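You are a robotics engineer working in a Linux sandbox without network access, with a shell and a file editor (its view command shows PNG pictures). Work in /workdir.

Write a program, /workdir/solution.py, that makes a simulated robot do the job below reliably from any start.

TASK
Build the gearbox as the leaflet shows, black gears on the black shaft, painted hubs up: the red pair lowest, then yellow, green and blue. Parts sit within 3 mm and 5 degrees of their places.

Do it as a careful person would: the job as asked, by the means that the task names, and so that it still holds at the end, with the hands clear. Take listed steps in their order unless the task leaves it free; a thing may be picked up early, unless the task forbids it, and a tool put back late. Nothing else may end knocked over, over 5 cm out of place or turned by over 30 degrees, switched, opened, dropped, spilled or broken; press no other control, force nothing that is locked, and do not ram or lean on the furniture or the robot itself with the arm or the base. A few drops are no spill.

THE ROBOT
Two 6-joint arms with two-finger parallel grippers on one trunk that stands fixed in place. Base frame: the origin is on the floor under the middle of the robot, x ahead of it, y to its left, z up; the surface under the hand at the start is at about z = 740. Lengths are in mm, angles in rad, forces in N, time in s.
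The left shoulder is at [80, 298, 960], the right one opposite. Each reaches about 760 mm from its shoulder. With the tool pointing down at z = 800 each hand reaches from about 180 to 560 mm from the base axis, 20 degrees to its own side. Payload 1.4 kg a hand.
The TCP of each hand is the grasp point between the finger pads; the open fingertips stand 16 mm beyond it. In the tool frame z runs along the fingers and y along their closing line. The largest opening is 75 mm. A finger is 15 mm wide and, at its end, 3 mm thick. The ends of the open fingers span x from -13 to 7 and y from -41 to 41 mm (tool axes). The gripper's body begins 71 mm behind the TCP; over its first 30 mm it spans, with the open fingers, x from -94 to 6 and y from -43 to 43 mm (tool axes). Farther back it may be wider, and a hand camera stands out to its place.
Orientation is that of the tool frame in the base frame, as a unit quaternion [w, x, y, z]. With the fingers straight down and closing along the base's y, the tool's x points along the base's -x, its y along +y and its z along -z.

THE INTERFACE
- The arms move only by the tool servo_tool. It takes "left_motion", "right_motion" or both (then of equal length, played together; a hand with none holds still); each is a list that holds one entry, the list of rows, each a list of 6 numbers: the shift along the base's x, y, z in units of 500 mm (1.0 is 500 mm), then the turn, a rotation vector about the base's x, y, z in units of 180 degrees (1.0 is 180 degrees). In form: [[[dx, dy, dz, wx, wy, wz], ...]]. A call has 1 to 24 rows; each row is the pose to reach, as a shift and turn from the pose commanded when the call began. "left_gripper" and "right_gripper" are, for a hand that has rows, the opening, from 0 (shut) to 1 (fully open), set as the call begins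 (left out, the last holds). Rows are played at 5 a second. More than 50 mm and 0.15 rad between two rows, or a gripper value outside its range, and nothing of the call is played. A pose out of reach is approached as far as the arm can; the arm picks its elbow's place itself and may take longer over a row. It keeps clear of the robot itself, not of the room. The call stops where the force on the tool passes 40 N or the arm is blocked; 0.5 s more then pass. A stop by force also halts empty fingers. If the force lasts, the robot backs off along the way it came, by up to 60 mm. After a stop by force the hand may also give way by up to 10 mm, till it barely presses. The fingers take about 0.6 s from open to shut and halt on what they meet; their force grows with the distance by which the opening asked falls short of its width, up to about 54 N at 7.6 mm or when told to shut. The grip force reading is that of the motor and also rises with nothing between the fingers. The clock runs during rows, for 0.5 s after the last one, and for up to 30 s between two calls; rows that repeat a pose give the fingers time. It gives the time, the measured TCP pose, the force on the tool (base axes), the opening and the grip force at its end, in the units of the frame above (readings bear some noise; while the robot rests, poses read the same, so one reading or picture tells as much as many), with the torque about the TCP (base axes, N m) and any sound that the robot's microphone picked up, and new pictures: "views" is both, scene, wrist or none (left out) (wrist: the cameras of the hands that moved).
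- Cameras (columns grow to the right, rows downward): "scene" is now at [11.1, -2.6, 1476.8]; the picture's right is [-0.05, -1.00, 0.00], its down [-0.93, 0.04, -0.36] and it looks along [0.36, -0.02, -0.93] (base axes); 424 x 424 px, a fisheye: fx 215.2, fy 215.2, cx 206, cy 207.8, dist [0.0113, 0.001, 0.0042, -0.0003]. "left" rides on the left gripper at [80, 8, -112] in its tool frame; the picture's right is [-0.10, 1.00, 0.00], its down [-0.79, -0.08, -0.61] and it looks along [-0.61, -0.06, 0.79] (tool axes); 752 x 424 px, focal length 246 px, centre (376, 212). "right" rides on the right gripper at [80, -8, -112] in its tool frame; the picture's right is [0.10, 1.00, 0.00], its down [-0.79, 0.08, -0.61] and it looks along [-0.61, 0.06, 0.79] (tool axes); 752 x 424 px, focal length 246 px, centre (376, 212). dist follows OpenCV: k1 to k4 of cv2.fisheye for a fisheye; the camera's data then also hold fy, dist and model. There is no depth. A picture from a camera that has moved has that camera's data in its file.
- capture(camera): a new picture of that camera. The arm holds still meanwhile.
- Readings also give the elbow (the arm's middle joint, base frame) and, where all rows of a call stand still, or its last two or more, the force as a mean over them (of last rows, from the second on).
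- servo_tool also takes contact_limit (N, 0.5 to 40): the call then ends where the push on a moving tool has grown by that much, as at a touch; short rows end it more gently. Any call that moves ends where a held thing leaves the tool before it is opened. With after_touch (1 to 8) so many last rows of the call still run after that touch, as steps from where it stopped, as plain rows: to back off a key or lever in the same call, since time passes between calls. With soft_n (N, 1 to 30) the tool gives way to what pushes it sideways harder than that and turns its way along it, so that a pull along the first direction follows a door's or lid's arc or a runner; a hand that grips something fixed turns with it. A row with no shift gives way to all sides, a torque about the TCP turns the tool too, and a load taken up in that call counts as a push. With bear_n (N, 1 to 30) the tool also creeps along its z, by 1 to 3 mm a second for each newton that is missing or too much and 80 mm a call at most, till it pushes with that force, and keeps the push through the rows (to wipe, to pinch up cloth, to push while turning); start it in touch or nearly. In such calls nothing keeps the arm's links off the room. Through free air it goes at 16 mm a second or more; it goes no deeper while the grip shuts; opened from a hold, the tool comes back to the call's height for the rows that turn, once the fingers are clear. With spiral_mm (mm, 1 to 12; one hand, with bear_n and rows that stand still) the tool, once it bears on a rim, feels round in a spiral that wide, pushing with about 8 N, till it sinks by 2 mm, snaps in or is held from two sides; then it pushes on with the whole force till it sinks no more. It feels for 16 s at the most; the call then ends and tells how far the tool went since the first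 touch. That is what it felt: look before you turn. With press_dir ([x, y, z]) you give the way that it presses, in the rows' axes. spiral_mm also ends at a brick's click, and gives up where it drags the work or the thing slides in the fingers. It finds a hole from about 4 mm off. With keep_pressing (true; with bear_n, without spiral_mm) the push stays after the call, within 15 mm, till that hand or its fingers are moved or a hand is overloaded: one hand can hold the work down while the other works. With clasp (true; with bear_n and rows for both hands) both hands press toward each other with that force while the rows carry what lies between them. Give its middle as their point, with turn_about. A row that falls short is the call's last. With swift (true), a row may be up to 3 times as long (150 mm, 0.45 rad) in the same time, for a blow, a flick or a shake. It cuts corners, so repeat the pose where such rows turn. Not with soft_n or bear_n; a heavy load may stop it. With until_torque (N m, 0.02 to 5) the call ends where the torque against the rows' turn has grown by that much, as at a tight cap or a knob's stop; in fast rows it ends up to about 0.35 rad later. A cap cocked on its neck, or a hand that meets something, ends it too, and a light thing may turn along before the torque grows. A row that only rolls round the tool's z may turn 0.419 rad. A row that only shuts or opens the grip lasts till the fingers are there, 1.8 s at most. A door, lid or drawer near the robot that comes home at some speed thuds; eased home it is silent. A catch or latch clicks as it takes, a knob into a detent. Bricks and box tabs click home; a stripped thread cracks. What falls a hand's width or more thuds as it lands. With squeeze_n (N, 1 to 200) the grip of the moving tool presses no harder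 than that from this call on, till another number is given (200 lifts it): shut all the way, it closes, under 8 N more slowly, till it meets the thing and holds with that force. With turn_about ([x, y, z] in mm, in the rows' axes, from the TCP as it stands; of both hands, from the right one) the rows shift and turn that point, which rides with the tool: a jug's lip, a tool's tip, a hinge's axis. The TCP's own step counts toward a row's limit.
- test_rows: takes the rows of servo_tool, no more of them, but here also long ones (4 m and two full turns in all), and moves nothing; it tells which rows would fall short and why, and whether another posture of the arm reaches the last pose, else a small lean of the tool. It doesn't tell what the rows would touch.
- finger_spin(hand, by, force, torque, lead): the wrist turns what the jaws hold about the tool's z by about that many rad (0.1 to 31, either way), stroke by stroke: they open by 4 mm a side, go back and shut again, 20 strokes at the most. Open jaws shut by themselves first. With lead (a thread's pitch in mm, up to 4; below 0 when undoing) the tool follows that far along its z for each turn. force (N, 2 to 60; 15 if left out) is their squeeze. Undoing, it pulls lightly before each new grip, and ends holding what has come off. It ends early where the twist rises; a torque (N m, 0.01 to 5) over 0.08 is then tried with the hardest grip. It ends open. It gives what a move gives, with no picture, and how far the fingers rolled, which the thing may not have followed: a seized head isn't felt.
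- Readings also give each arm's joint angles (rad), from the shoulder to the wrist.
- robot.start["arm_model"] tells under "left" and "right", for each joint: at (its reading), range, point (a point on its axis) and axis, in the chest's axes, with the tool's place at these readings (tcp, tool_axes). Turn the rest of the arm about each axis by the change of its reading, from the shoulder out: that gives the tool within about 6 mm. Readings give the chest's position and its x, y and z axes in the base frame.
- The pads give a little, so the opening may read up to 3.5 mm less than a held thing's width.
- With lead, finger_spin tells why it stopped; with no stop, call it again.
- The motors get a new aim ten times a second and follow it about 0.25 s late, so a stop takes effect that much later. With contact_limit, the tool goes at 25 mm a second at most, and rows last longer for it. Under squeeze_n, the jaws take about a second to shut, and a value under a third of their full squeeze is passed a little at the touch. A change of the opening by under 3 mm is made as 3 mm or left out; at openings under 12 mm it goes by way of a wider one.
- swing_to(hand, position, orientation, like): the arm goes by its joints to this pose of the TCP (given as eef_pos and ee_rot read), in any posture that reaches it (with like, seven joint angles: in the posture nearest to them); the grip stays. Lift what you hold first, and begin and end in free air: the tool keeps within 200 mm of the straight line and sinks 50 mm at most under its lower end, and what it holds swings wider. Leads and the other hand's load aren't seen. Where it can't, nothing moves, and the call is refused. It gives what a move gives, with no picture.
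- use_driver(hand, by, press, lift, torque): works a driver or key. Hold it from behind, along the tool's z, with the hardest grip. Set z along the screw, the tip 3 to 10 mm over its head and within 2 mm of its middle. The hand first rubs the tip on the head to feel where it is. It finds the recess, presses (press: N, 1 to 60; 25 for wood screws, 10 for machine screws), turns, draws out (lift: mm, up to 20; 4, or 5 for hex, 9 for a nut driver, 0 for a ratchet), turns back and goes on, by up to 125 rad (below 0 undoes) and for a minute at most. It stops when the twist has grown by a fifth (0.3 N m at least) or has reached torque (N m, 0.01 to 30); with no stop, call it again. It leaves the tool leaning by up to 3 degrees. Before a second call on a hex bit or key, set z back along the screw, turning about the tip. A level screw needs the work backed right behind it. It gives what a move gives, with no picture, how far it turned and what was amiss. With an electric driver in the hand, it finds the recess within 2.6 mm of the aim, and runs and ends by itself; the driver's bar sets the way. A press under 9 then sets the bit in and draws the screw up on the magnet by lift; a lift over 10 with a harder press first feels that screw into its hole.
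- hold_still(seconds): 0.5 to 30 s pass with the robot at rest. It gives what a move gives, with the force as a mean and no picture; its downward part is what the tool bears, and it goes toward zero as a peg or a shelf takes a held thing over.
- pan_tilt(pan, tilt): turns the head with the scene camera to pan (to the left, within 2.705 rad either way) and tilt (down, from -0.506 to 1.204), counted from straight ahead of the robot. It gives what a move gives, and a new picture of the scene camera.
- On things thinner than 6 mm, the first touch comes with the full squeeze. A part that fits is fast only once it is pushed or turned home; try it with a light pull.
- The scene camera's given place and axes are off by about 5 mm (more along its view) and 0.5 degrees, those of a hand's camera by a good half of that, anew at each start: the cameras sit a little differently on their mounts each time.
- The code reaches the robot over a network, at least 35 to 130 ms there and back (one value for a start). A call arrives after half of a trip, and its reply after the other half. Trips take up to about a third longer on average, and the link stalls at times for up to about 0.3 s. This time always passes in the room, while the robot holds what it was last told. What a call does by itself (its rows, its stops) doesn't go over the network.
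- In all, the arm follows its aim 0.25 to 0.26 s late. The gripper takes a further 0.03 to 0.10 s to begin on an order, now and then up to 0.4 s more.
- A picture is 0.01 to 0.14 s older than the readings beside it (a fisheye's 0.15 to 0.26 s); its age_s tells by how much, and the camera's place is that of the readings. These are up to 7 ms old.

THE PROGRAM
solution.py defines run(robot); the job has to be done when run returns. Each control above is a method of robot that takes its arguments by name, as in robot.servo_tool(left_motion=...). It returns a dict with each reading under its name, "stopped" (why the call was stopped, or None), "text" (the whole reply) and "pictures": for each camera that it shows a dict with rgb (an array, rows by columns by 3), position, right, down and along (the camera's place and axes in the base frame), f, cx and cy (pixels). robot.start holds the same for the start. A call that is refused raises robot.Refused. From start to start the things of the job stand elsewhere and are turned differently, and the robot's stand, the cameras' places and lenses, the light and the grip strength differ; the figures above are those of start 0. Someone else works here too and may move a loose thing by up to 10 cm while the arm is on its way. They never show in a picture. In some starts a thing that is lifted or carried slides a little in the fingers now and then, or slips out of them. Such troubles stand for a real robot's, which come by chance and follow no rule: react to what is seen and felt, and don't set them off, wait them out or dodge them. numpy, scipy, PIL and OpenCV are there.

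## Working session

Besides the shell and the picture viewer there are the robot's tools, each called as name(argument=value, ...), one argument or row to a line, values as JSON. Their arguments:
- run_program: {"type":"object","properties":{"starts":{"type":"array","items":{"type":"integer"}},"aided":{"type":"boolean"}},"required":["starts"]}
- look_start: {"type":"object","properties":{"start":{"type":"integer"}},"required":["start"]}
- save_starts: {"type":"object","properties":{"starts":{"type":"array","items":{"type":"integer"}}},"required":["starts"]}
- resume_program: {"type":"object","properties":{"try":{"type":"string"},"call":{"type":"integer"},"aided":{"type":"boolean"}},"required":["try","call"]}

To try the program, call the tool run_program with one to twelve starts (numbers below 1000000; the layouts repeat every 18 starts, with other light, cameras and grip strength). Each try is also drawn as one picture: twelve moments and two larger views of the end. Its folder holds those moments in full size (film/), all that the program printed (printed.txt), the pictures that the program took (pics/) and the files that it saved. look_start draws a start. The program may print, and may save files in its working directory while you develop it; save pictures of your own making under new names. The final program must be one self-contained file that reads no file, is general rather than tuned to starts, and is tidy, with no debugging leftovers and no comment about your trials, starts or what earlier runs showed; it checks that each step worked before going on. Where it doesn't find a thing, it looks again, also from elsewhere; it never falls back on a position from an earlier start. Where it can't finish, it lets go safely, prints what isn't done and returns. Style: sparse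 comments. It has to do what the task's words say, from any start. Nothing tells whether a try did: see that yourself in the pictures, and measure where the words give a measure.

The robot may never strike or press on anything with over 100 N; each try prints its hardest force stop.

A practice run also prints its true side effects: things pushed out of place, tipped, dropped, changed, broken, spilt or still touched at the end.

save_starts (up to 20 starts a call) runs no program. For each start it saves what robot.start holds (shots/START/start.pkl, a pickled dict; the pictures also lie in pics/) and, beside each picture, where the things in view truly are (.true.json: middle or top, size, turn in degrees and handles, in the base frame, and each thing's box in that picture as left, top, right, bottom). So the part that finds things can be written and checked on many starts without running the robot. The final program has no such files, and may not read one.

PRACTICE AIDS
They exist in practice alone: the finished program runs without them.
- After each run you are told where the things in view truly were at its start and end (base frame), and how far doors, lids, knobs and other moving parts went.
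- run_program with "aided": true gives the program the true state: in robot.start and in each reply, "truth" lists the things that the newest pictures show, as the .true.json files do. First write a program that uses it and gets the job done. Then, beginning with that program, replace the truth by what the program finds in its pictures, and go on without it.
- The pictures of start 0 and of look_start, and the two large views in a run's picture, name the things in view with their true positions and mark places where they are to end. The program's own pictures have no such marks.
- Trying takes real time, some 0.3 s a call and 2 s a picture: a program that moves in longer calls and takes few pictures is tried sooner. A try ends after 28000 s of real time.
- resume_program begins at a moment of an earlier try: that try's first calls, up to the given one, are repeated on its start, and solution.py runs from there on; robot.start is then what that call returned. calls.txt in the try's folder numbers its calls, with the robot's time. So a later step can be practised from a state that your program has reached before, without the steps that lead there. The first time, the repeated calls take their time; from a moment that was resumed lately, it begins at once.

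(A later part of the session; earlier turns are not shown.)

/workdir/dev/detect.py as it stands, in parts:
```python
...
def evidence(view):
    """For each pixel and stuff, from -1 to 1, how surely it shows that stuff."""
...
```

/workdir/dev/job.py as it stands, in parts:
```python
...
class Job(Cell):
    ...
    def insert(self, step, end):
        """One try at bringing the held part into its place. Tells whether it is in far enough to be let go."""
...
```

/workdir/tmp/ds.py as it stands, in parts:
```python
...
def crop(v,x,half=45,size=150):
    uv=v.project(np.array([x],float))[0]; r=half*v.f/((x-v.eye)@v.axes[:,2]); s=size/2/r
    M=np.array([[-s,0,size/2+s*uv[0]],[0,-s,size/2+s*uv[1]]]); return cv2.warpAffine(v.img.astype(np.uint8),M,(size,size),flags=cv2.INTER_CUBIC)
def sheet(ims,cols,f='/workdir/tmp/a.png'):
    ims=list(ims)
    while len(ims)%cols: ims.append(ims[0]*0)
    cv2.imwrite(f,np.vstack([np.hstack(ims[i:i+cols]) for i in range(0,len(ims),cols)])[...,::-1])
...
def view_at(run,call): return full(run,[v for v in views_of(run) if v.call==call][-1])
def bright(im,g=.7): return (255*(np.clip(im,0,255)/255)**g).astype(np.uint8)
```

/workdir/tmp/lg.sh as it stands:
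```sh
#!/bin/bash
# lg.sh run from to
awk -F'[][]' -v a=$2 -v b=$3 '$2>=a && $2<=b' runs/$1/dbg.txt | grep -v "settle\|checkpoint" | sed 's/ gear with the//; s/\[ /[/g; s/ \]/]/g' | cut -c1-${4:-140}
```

```bash
cd /workdir; cat > tmp/c4.py <<'E'
# c4.py stuff half x,y,z run:call ...  crops + evidence
import sys; sys.path.insert(0,'/workdir/tmp')
from ds import *
ims=[]; rows=[[],[]]
for a in sys.argv[1:]:
    if a in STUFFS: stuff=a; continue
    if ',' in a: x=np.array(a.split(','),float); half=x[3]; x=x[:3]; continue
    if ':' in a: run,a=a.split(':')
    v=view_at(run,int(a)); w=copy.copy(v); w.img=np.repeat((evidence(v)[...,STUFFS.index(stuff),None].astype(np.float32)+1)*127,3,-1); w.img[v.blind>0]=[0,0,120]
    rows[0].append(bright(crop(v,x,half,150))); rows[1].append(crop(w,x,half,150))
sheet(rows[0]+rows[1],len(rows[0]))
E
python tmp/c4.py black -188,228,1,35 017_start10:144 145 149 152 160 steel 105,-150,55,80 017_start21:96 162,-342,2,45 017_start19:224 227 && echo ok
```

```text
ok
```

View /workdir/tmp/a.png

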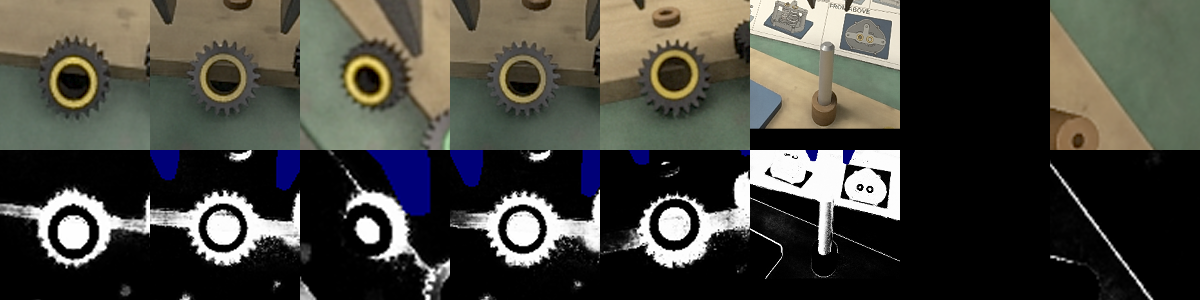

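```bash
cd /workdir; tmp/lg.sh 017_start19 368 392 110 | grep -v "=====\|FAILED"; echo; tmp/lg.sh 017_start19 268 284 110 | grep -v "====="; echo; tmp/lg.sh 017_start23 205 222 110| grep -v "====="; grep -h "found dowel" runs/017_start23/dbg.txt | head -8;  tmp/lg.sh 017_start23 600 630 110| grep -v "=====" | head -20
```

```text
[368] placed 0.68 0.97
[368] truth placed [0. -1. -0.5] [0]
[368] plan right cost 0.24 pick 0.01 pitch 10.00 width 8 own 0.11 via None
[371] refine 0.09 0.09 share 0.62 [-0.58 0.51 -0.]
[371] search 0.09 0.39 [-189.85 -248.68 -3.] 0.00
[371] refine 0.15 0.27 share 0.37 [4.9 -0.05 0.]
[372] refine -0.04 0.03 share 0.37 [0.01 0.12 -0.]
[372] search -0.04 0.24 [-185.27 -249.37 -3.] 0.00
[372] refine 0.06 0.14 share 0.27 [4.82 1.17 -0.]
[377] gripped 0.00 8 [0.54 0.85 0.09]
[377] truth at grip [-14.7 12.4 -7.5] [90]
[378] plan right cost 0.32 pick 0.02 pitch 15.00 width 8 own 0.14 via None
[380] refine -0.49 -0.59 share 0.20 [-1.24 -0.69 -0.]
[380] search -0.49 0.60 [-199.25 -237.82 -10.] 90.00
[380] plan right cost 13.41 pick 0.10 pitch -90.00 width 8 own 1.66 via [-0.71 -0.71 0. -111.22 92.78 4.]
[381] search 0.71 0.69 [-202.85 -232.82 -3.] 0.00
[382] search 0.64 0.74 [-202.61 -232.15 -3.] 0.00
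[382] refine 0.70 0.69 share 0.44 [-3.5 5.15 7.]
[382] plan right cost 0.41 pick 0.01 pitch -10.00 width 8 own 0.11 via None
[384] refine 0.38 0.37 share 0.52 [-0.32 0.58 -0.]
[385] refine 0.10 0.11 share 0.36 [0.31 -0.24 0.01]
[385] search 0.10 0.54 [-200.11 -237.04 -10.] 90.00
[385] plan right cost 14.35 pick 0.96 pitch -100.00 width 8 own 1.89 via [-1. 0. 0. -96. -167. 4.]
[387] search 0.73 0.62 [-201.04 -233.54 -3.] 0.00
[388] search 0.73 0.70 [-197.45 -241.51 -3.] 0.00
[391] gripped 6.50 8 [0.86 0.32 -0.6]
[391] truth at grip [1.1 0. -0.5] [90]

[268] search 0.82 0.80 [-193.08 -153.72 1.08] 24.64
[271] gripped 41.40 43.00 [-0.85 -0.17 0.18]
[271] truth at grip [1. 0.7 -0.6] [27]
[273] STOPPED stopped in row 6 (right hand): the held thing left the tool; the commanded pose is now the measu
[273] FAILED the arm was stopped (stopped in row 6 (right hand): the held thing left the tool; the commanded p
[277] found silver blue hub 0.78 [-165.04 -153.62 6.5] 0.00
[277] plan right cost 0.18 pick 0.02 pitch 15.00 width 43.00 own 0.02 via None
[278] refine 0.63 0.71 share 1.00 [0.29 0.37 -0.]
[279] refine 0.26 0.31 share 0.72 [-0.01 -0.34 -0.]
[282] gripped 41.80 43.00 [-0.63 0.07 -0.69]
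[282] truth at grip [0.8 0.6 0.] [0]

[210] gripped 56.60 58.00 [0.55 0.02 -0.55]
[210] truth at grip [0.9 0.4 -1.] [0]
[212] STOPPED stopped in row 5 (right hand): the held thing left the tool; the commanded pose is now the measu
[212] FAILED the arm was stopped (stopped in row 5 (right hand): the held thing left the tool; the commanded p
[217] found silver red hub 0.88 [-108.18 -137.27 6.5] 0.00
[217] plan right cost 0.52 pick 0.08 pitch 30.00 width 58.00 own 0.14 via None
[218] refine 0.76 0.84 share 1.00 [-0.65 0.35 -0.01]
[219] refine 0.63 0.65 share 0.99 [0.01 -0.47 -0.05]
[16] found dowel pin 0.52 [122.34 -14.27 11. ] 0.00
[16] found dowel pin 0.30 [-128.2 272.45 11. ] 0.00
[604] FAILED no dowel pin can be taken
[625] FAILED no dowel pin can be taken
[627] view 210 left share 0.70 [-0.29 0.19 -0.14] [0.05 0.08 0.05]
```

```bash
cd /workdir; ls; ls dev tmp | head -100; wc -l dev/*.py; cat solution.py
```

```text
dev
old
olddev
pics
runs
shots
solution.py
start0
tmp
dev:
__pycache__
arm.py
dbg.py
detect.py
harness.py
job.py
kin.py
parts.py
plan.py
vision.py

tmp:
V10.pkl
a.png
al.py
al2.py
b.png
c.png
c1.py
c2.py
c3.py
c4.py
colours.pkl
d1.py
d2.py
ds.py
e1.py
f1.py
g1.py
g2.py
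g3.py
h1.py
held.pkl
id1.py
id2.py
id3.py
ih.py
k.py
lg.sh
m1.py
m2.py
mk.py
mkheld.py
o1.py
o1.txt
o2.py
o2.txt
o3.py
o4.py
o5.py
ov.py
p1.py
p2.py
pv.py
r1.py
r2.py
sv.py
t1.py
t2.py
t3.py
t4.py
tab.py
v.py
world_015_start0.pkl
world_016_start19.pkl
world_016_start20.pkl
world_016_start21.pkl
world_016_start22.pkl
world_016_start23.pkl
world_016_start24.pkl
world_016_start27.pkl
world_016_start29.pkl
world_016_start30.pkl
world_016_start31.pkl
world_016_start33.pkl
world_016_start34.pkl
  200 dev/arm.py
   10 dev/dbg.py
  197 dev/detect.py
   52 dev/harness.py
  460 dev/job.py
   92 dev/kin.py
  191 dev/parts.py
  175 dev/plan.py
  319 dev/vision.py
 1696 total
import sys,traceback,os,glob
os.environ['OPENBLAS_NUM_THREADS']='1'
sys.path.insert(0,'/workdir/dev')
from harness import *
from job import *
cv2.setNumThreads(1)
def run(robot):
    job=Job(Recorder(robot))
    try:
        if robot.start['clock']>1: restore(job,open('/workdir/tmp/resume.txt').read().strip())
        else: job.take_stock(); checkpoint(job)
        job.build(); job.finish()
    except Exception: traceback.print_exc(file=sys.stdout); log(traceback.format_exc())
    dump(job)
```

```bash
cd /workdir; cat dev/kin.py dev/vision.py
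```

```text
import numpy as np
from scipy.spatial.transform import Rotation as Rot

SIDE = {'left': 1.0, 'right': -1.0}
Q_HOME = np.array([0, 0, np.pi / 2, np.pi / 2, np.pi / 2, 0])
Q_LOW = np.array([-2.583, -1.536, 0.035, -1.536, 0.035, -2.059])
Q_HIGH = np.array([3.019, 2.059, 3.054, 1.536, 3.107, 2.059])
DOWN = np.diag([-1.0, 1.0, -1.0])
AHEAD, LEFT, UP = np.eye(3)


def rotvec(w):
    w = np.asarray(w, float)
    return Rot.from_rotvec(w.reshape(-1, 3)).as_matrix().reshape(*w.shape, 3)


def about(axis, angle):
    return rotvec(np.multiply.outer(angle, axis))


def logrot(m):
    return Rot.from_matrix(m).as_rotvec()


def unit(v):
    return np.asarray(v, float) / (np.linalg.norm(v, axis=-1, keepdims=True) + 1e-12)


def tool_rot(yaw, pitch):
    return about(UP, yaw) @ about(-LEFT, pitch) @ DOWN


def pose(p, r=np.eye(3)):
    """A 4 x 4 pose, or a stack of them."""
    m = np.zeros((*np.broadcast_shapes(np.shape(p)[:-1], np.shape(r)[:-2]), 4, 4))
    m[..., :3, :3], m[..., :3, 3], m[..., 3, 3] = r, p, 1
    return m


def inverse(m):
    return np.linalg.inv(m)


def carry(m, x):
    """Points x (n by 3) moved by a pose or by each of a stack of poses."""
    return x @ np.swapaxes(m[..., :3, :3], -1, -2) + m[..., None, :3, 3]


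def shifted(m, by):
    return pose(by) @ m


def pose_gap(a, b):
    return np.r_[a[:3, 3] - b[:3, 3], logrot(a[:3, :3] @ b[:3, :3].T)]


def nudged(m, x):
    return pose(m[:3, 3] + x[:3], rotvec(x[3:]) @ m[:3, :3])


def chain(side, q):
    """The tool's pose in the base frame at joint angles q (one set or a stack)."""
    q = np.asarray(q) - Q_HOME
    y = 300 * side
    points = [[60, y, 920], [80, y, 960], [80, y, 1224], [325, y, 1284], [364.5, y, 1210], [325, y, 1174.7]]
    m = pose([281, y, 1043.7], DOWN)
    for j, axis in reversed(list(enumerate([-side * UP, LEFT, LEFT, LEFT, side * AHEAD, side * UP]))):
        r = about(axis, q[..., j])
        m = pose(points[j] - r @ np.array(points[j]), r) @ m
    return m


def joints_for(side, m):
    """Elbow-up joint angles for tool poses; out of reach, those of the stretched arm."""
    mirror = np.array([1, side, 1])
    p, r = m[..., :3, 3] * mirror, m[..., :3, :3] * mirror * mirror[:, None]
    w = p - 44 * r[..., 0] - 166.3 * r[..., 2] - [60, 300, 960]
    turn = np.arctan2(w[..., 1], w[..., 0])
    r = about(UP, -turn) @ r
    q5 = np.arcsin(np.clip(r[..., 1, 2], -1, 1))
    lean = np.arctan2(-r[..., 0, 2], -r[..., 2, 2])
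    roll = about(AHEAD, -q5) @ about(LEFT, -lean) @ r @ DOWN
    u, v = np.hypot(w[..., 0], w[..., 1]) - 20 + 74 * np.sin(lean), w[..., 2] + 74 * np.cos(lean)
    d, fore = np.hypot(u, v), np.hypot(245, 60)
    q2 = np.arctan2(u, v) - np.arccos(np.clip((264 ** 2 + d * d - fore ** 2) / (2 * 264 * d), -1, 1))
    q3 = np.arccos(np.clip((d * d - 264 ** 2 - fore ** 2) / (2 * 264 * fore), -1, 1)) + np.arctan2(60, 245)
    return np.stack([-turn, q2, q3, lean - q2 - q3 + np.pi, q5 + np.pi / 2, np.arctan2(roll[..., 1, 0], roll[..., 0, 0])], -1)


def joint_room(q):
    """How far (rad) joint angles lie inside their ranges; the elbow counts as stretched at 0.42."""
    return np.minimum(np.minimum(q - Q_LOW, Q_HIGH - q).min(-1) - 0.03, (q[..., 2] - 0.42) / 3)
import cv2
import numpy as np
from kin import *

# The board frame: origin on the board midway between the bearing seats, x away from the robot, z up.
TABLE = -14.0
BOARD = (-180.0, 150.0, 420.0)
BASE = (-66.0, 93.0, 102.0, 9.2)
SEAT_Y, SEAT_FLOOR, SEAT_TOP = 21.0, 23.5, 30.0
PILLAR_Y, PILLAR_TOP = 74.0, 89.8
BOSS_X, BOSS_TOP = 49.8, 34.2
RIM_TOP = 33.4
RIM = [(-51.5, 0), (-51.5, 40), (-48, 54), (-36, 72), (-20, 82), (0, 86), (20, 82), (37, 70), (55, 47), (72, 24), (81, 8)]
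HOLDER_X, HOLDER_Y, HOLDER_TOP, PEG_Y = 105.0, 150.0, 21.0, 225.0

LIGHT = np.array([1, 1, 1]) / 3
BLUE = np.array([-0.6, 0, 0.6])
RED = np.array([0.7, -0.7, 0])
YELLOW = np.array([0.35, 0.35, -0.7])
GREEN = np.array([-0.5, 1, -0.5])
ANY = np.zeros(3)


def across(axis):
    """Two unit vectors at right angles to the axis and to each other."""
    a = unit(np.cross([0, 1, 0] if abs(axis[1]) < 0.8 else [1, 0, 0], axis))
    return a, np.cross(axis, a)


def edges(x, tangent, outward, tint):
    """Edge samples: place, tangent, outward direction, and the colour that is stronger on the inner side."""
    return np.stack(np.broadcast_arrays(x, tangent, outward, tint), 1).astype(float)


def segment(a, b, outward, tint, n):
    a, b = np.array(a, float), np.array(b, float)
    return edges(a + (b - a) * np.linspace(0, 1, n)[:, None], unit(b - a), outward, tint)


def circle(centre, radius, tint, n=32, axis=UP):
    a, b = across(axis)
    t = np.arange(n)[:, None] * 2 * np.pi / n
    out = a * np.cos(t) + b * np.sin(t)
    return edges(centre + radius * out, np.cross(axis, out), out, tint)


def flanks(foot, axis, radius, low, high, eye, tint, n):
    """The two outlines of a cylinder as seen from the eye."""
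    to = eye - foot
    to = to - axis * (to @ axis)
    c = min(radius / np.linalg.norm(to), 0.9)
    outs = [unit(to) * c + s * np.cross(axis, unit(to)) * np.sqrt(1 - c * c) for s in (1, -1)]
    return np.concatenate([segment(foot + radius * o + low * axis, foot + radius * o + high * axis, o, tint, n) for o in outs])


def hidden(x, eye, solids):
    """Which points lie behind one of the cylinders (foot, axis, radius, height)."""
    out = np.zeros(len(x), bool)
    ray = eye - x
    length = np.linalg.norm(ray, axis=1)
    ray = ray / length[:, None]
    for foot, axis, radius, height in solids:
        d = x - foot
        dz, rz = d @ axis, ray @ axis + 1e-9
        a, b, c = 1 - rz * rz + 1e-9, np.sum(d * ray, 1) - dz * rz, np.sum(d * d, 1) - dz * dz - radius ** 2
        root = np.sqrt(np.maximum(b * b - a * c, 0))
        t0, t1 = -dz / rz, (height - dz) / rz
        near = np.maximum(np.maximum((-b - root) / a, np.minimum(t0, t1)), 1.0)
        out |= np.minimum(np.minimum((-b + root) / a, np.maximum(t0, t1)), length) > near + 0.3
    return out


def finger_edges(width):
    lines = [([-7.0, -0.24, 13], [-37.6, 1.1, -22], [-1, -1, 0], 14), ([6.1, 2.6, 14], [6.5, 5.4, -3], [0, 1, 0], 8),
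             ([6.5, 5.5, -8], [7.3, 16.7, -38], [0, 1, 0], 12)]
    one = np.concatenate([segment(a, b, out, -LIGHT, n) for a, b, out, n in lines])
    one[:, 0, 1] += width / 2
    other = one.copy()
    other[:, :3, 1] *= -1
    return np.concatenate([one, other])


# Slices of a finger along the tool's z: z, back edge, front edge, thickness.
FINGER = np.array([[15.5, -4, 6.3, 2.6], [-6, -23.5, 6.6, 5.5], [-38, -53, 7.3, 17], [-47, -68, 7.3, 22], [-55, -94, 7.3, 23],
                   [-71, -94, 7.3, 23]])


def hand_hulls(width):
    hulls = []
    for s in (1, -1):
        for a, b in zip(FINGER, FINGER[1:]):
            hulls.append([[x, s * (width / 2 + y), z] for z, back, front, thick in (a, b) for x in (back, front) for y in (0, thick)])
    hulls.append([[x, y, z] for x in (-94, 10) for y in (-48, 48) for z in (-57, -100)])
    return np.array(hulls, float)


def camera_pose(pic):
    return pose(pic['position'], Rot.from_matrix(np.array([pic['right'], pic['down'], pic['along']]).T).as_matrix())


class View:
    """A picture and the pose of its camera in the board frame."""

    def __init__(self, pic, camera):
        self.img = pic['rgb'].astype(np.float32)
        self.f, self.mid, self.dist = pic['f'], np.array([pic['cx'], pic['cy']]) - 0.5, pic.get('dist')
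        self.blind, self.maps = np.zeros(self.img.shape[:2], np.uint8), None
        self.place(camera)

    def place(self, camera):
        self.eye, self.axes = camera[:3, 3], camera[:3, :3]

    def project(self, x):
        p = (x - self.eye) @ self.axes
        if self.dist is None:
            return np.clip(p[..., :2] / np.maximum(p[..., 2:], 5) * self.f + self.mid, -9e3, 9e3)
        r = np.linalg.norm(p[..., :2], axis=-1, keepdims=True) + 1e-9
        t = np.arctan2(r, p[..., 2:])
        return p[..., :2] / r * t * np.polyval([*self.dist[::-1], 1], t * t) * self.f + self.mid

    def rays(self, uv):
        d = (uv - self.mid) / self.f
        return np.concatenate([d, np.ones_like(d[..., :1])], -1) @ self.axes.T

    def sample(self, img, uv):
        flat = np.asarray(uv, np.float32).reshape(-1, 2)
        n = len(flat)
        flat = np.concatenate([flat, np.zeros((1024 - n % 1024, 2), np.float32)]).reshape(-1, 1024, 2)
        got = cv2.remap(img, flat, None, cv2.INTER_LINEAR)
        return got.reshape(-1, *img.shape[2:])[:n].reshape(*np.shape(uv)[:-1], *img.shape[2:])

    def inside(self, x, margin=3):
        uv = self.project(x)
        return np.all((uv > margin) & (uv < np.array(self.blind.shape[::-1]) - 1 - margin), -1)

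    def shows(self, x):
        return self.inside(x) & (self.sample(self.blind, self.project(x)) == 0)

    def outline(self, hulls, grow=0):
        """The pixels that convex bodies, each given by its points, cover."""
        mask = np.zeros_like(self.blind)
        for hull in hulls:
            if len(hull) and ((hull - self.eye) @ self.axes[:, 2]).max() > 10:
                cv2.fillConvexPoly(mask, cv2.convexHull(np.rint(self.project(hull)).astype(np.int32)), 255)
        return cv2.dilate(mask, cv2.getStructuringElement(cv2.MORPH_ELLIPSE, (2 * grow + 1,) * 2))

    def normals(self, e):
        uv = self.project(e[:, 0])
        t = self.project(e[:, 0] + 0.1 * e[:, 1]) - uv
        t /= np.linalg.norm(t, axis=1, keepdims=True) + 1e-12
        n = t[:, ::-1] * [1, -1]
        return uv, t, n * np.sign(np.sum(n * (self.project(e[:, 0] + 0.1 * e[:, 2]) - uv), 1, keepdims=True))

    @staticmethod
    def contrast(step, tint):
        """How well colour steps (inner less outer side) agree with the edges' tints."""
        return np.where(tint.any(-1), np.sum(step * tint, -1), np.linalg.norm(step, axis=-1) / 1.7)

    def match(self, e, reach):
        """For each sample the nearest fitting edge in the picture: found, pixel, normal."""
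        uv, t, n = self.normals(e)
        s = np.arange(-reach - 1, reach + 1.01, 0.5)
        line = uv[:, None] + s[:, None] * n[:, None]
        profile = sum(self.sample(self.img, line + k * t[:, None]) for k in (-1, 0, 1)) / 3
        g = self.contrast(profile[:, :-2] - profile[:, 2:], e[:, None, 3])
        s, mid = s[2:-2], g[:, 1:-1]
        peak = (mid >= g[:, :-2]) & (mid >= g[:, 2:]) & (mid > 3.5)
        k = np.argmax(peak * np.sqrt(np.abs(mid)) * np.exp(-0.5 * (s / reach) ** 2), 1)
        i = np.arange(len(e))
        a, b, c = g[i, k], g[i, k + 1], g[i, k + 2]
        found = peak[i, k]
        return found, uv + (found * (s[k] + 0.25 * (a - c) / np.minimum(a - 2 * b + c, -1e-6)))[:, None] * n, n


def fit_edges(state, x, prior, reaches):
    """Fits parameters x with prior information matrix `prior` about zero.

    state(x) sets the model up and gives (view, edge samples, usable) triples.
    Returns x, the pictures' information matrix and the share of samples that lie on an edge.
    """
    x = np.array(x, float)
    info, share = np.zeros((len(x), len(x))), 0.0
    for reach in reaches:
        found, total = [], 0
        for view, e, usable in state(x):
            usable = usable()
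            ok, uv, n = view.match(e, reach)
            found.append((ok & usable, uv, n))
            total += usable.sum()

        def misfit(y):
            return np.concatenate([np.sum((view.project(e[:, 0]) - uv) * n, 1)[ok] for (view, e, _), (ok, uv, n) in zip(state(y), found)])

        r = misfit(x)
        if len(r) < 6:
            return x, np.zeros_like(info), 0.0
        jac = np.array([misfit(x + 1e-4 * d) - r for d in np.eye(len(x))]).T / 1e-4
        step = np.zeros(len(x))
        for scale in np.maximum(0.35, reach * np.array([0.6, 0.4, 0.3, 0.2, 0.2])):
            w = 1 / (1 + ((r + jac @ step) / scale) ** 2) ** 2 / (2 * scale) ** 2
            info = jac.T @ (jac * w[:, None])
            step = -np.linalg.solve(info + prior, jac.T @ (w * r) + prior @ x)
        x += step
        share = np.sum(np.abs(r + jac @ step) < 0.7) / total
    state(x)
    return x, info, share


def rectangle_edges(x0, x1, y, low, high, eye, tint, trim, step):
    out = []
    for a, b, o in (([x0, -y], [x0, y], [-1, 0]), ([x1, -y], [x1, y], [1, 0]), ([x0, y], [x1, y], [0, 1]), ([x0, -y], [x1, -y], [0, -1])):
        d = unit(np.subtract(b, a)) * trim
        facing = (eye[:2] - a) @ o / (eye[2] - high) * (high - low)
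        levels = [(low, tint), (high, LIGHT)] if facing > 3 else [(low if facing > 0 else high, tint)]
        for z, t in levels:
            out.append(segment([*(a + d), z], [*(b - d), z], [*o, 0], t, int(np.linalg.norm(np.subtract(b, a)) / step)))
    return np.concatenate(out)


def board_edges(eye):
    out = [rectangle_edges(*BOARD, TABLE, 0, eye, RED, 4, 7), rectangle_edges(*BASE[:3], 0, BASE[3], eye, BLUE, 9, 4),
           circle([BOSS_X, 0, BOSS_TOP], 12, LIGHT, 20), circle([BOSS_X, 0, BOSS_TOP], 3.9, -LIGHT, 10),
           segment([-53.55, -36, RIM_TOP], [-53.55, 36, RIM_TOP], [-1, 0, 0], LIGHT, 16),
           segment([-49.2, -36, RIM_TOP], [-49.2, 36, RIM_TOP], [1, 0, 0], LIGHT, 16)]
    for s in (1, -1):
        seat = circle([0, s * SEAT_Y, SEAT_TOP + 0.2], 23.4, LIGHT, 40)
        out += [seat[s * seat[:, 0, 1] > 2], circle([0, s * PILLAR_Y, PILLAR_TOP], 10.95, LIGHT, 24),
                circle([0, s * PILLAR_Y, PILLAR_TOP], 3.9, -LIGHT, 12), circle([0, s * SEAT_Y, SEAT_TOP - 0.2], 17.8, -LIGHT, 30),
                circle([0, s * SEAT_Y, SEAT_FLOOR], 7.3, -LIGHT, 14),
                flanks(np.array([0, s * PILLAR_Y, 0]), UP, 11, 38, PILLAR_TOP - 3, eye, ANY, 12),
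                circle([HOLDER_X, s * HOLDER_Y, HOLDER_TOP], 14.1, ANY, 12),
                flanks(np.array([HOLDER_X, s * HOLDER_Y, 0]), UP, 14, 3, HOLDER_TOP - 3, eye, -LIGHT, 5)]
        for x, y in ((-52, 50), (58.1, 47.8)):
            boss = circle([x, s * y, 32.8], 7.45, LIGHT, 14)
            out.append(boss[boss[:, 2] @ unit([x, s * y * 0.6, 0]) > 0.1])
    return np.concatenate(out)


def fixture_solids():
    """The housing, the holders and the pegs as upright cylinders."""
    rows = [(BOSS_X, 0, 11.6, BOSS_TOP - 0.4), (95, -310, 12, 20)]
    for s in (1, -1):
        rows += [(0, s * PILLAR_Y, 10.6, PILLAR_TOP - 0.4), (HOLDER_X, s * HOLDER_Y, 13.6, HOLDER_TOP - 0.4),
                 (HOLDER_X, s * PEG_Y, 9, 10), (-127, s * PEG_Y, 9, 7), (-52, s * 50, 7, 32.4), (58, s * 48, 7, 32.4)]
    return [(np.array([x, y, 0.0]), UP, r, h) for x, y, r, h in rows]


def housing_hull():
    return np.array([[x * 1.03, s * y * 1.03, z] for x, y in RIM for s in (1, -1) for z in (BASE[3], RIM_TOP)])


def behind_housing(view, x):
    """Which points of the base plate and the board the housing's wall hides."""
    return (view.sample(view.outline([housing_hull()]), view.project(x)) > 0) & (x[:, 2] < BASE[3] + 1)


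def swing_onto_board(view, e, span):
    """Turns the camera to the orientation within span at which most edge samples meet an edge."""
    uv, _, n = view.normals(e)
    soft = cv2.GaussianBlur(view.img, (0, 0), 2.0)
    gx, gy = (cv2.Sobel(soft, cv2.CV_32F, *d) / 8 for d in ((1, 0), (0, 1)))
    step = np.arange(-span, span + 1e-6, 0.012)
    rays, best = view.rays(uv) @ view.axes, (-1, None)
    for roll in step[::2]:
        turns = rotvec([[a, b, roll] for a in step for b in step])
        p = rays @ turns
        at = p[..., :2] / p[..., 2:] * view.f + view.mid
        drop = -(view.sample(gx, at) * n[:, :1] + view.sample(gy, at) * n[:, 1:])
        score = np.sum(np.tanh(view.contrast(drop, e[:, 3]) / 4) * (view.sample(view.blind, at) == 0), 1)
        best = max(best, (score.max(), turns[score.argmax()]), key=lambda b: b[0])
    view.axes = view.axes @ best[1]


def locate_camera(view, cov, solids):
    """Corrects the camera's pose by the board's edges. Returns the correction, its information and the share matched."""
    eye, axes = view.eye, view.axes
    e = board_edges(eye)

    def usable():
        return view.shows(e[:, 0]) & ~hidden(e[:, 0], view.eye, solids) & ~behind_housing(view, e[:, 0])

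    def state(x):
        view.eye, view.axes = eye + x[:3], rotvec(x[3:]) @ axes
        return [(view, e, usable)]

    best = (None, None, -1.0)
    for spread in (cov, cov + np.diag(np.r_[4, 4, 4, [0.02] * 3] ** 2)):
        state(np.zeros(6))
        blur = view.f * np.sqrt(np.trace(spread[3:, 3:]) + np.trace(spread[:3, :3]) / 200 ** 2)
        if blur > 12:
            swing_onto_board(view, e[usable() & e[:, 3].any(1)], min(blur / view.f, 0.132))
        reaches = [r for r in (10, 8, 6, 5, 4) if r < 2 * blur] + [3, 2, 1.5]
        found = fit_edges(state, np.r_[0, 0, 0, logrot(view.axes @ axes.T)], np.linalg.inv(spread), reaches)
        best = found if found[2] > best[2] + 0.06 else best
        if best[2] > 0.72:
            break
    state(best[0])
    return best


def find_board(pic):
    """The board's pose in the base frame from a picture of the head camera, and the match's quality."""
    view = View(pic, camera_pose(pic))
    cell, z = 3.0, 754.0
    xs, ys = np.arange(100, 1000, cell), np.arange(-850, 850, cell)
    top = view.sample(view.img, view.project(np.stack(np.broadcast_arrays(xs[:, None], ys, z), -1)))
    red, green, blue = np.moveaxis(top / (top.sum(-1, keepdims=True) + 30), -1, 0)
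    warm, cold = np.tanh((red - green) * 25), np.clip((blue - red) * 15, 0, 1)
    gx, gy = np.meshgrid(np.arange(-70, 71) * cell, np.arange(-160, 161) * cell, indexing='ij')
    best = (-1, None, 0)
    for turn in np.radians(np.arange(-20, 21, 2.0)):
        x, y = gx * np.cos(turn) + gy * np.sin(turn), gy * np.cos(turn) - gx * np.sin(turn)
        depth = np.minimum(np.minimum(x - BOARD[0], BOARD[1] - x), BOARD[2] - abs(y))
        inner = np.minimum(np.minimum(x - BASE[0], BASE[1] - x), BASE[2] - abs(y))
        border, plate = np.sign(depth) * (abs(depth) < 24), 1.0 * (inner > 0) * (np.hypot(x, y) > 90)
        score = sum(cv2.matchTemplate(np.float32(m), np.float32(k / abs(k).sum()), cv2.TM_CCORR) for m, k in ((warm, border), (cold, plate)))
        i, j = np.unravel_index(score.argmax(), score.shape)
        best = max(best, (score[i, j], np.array([xs[i + 70], ys[j + 160], z]), turn), key=lambda b: b[0])
    return pose(best[1], about(UP, best[2])), best[0]
```

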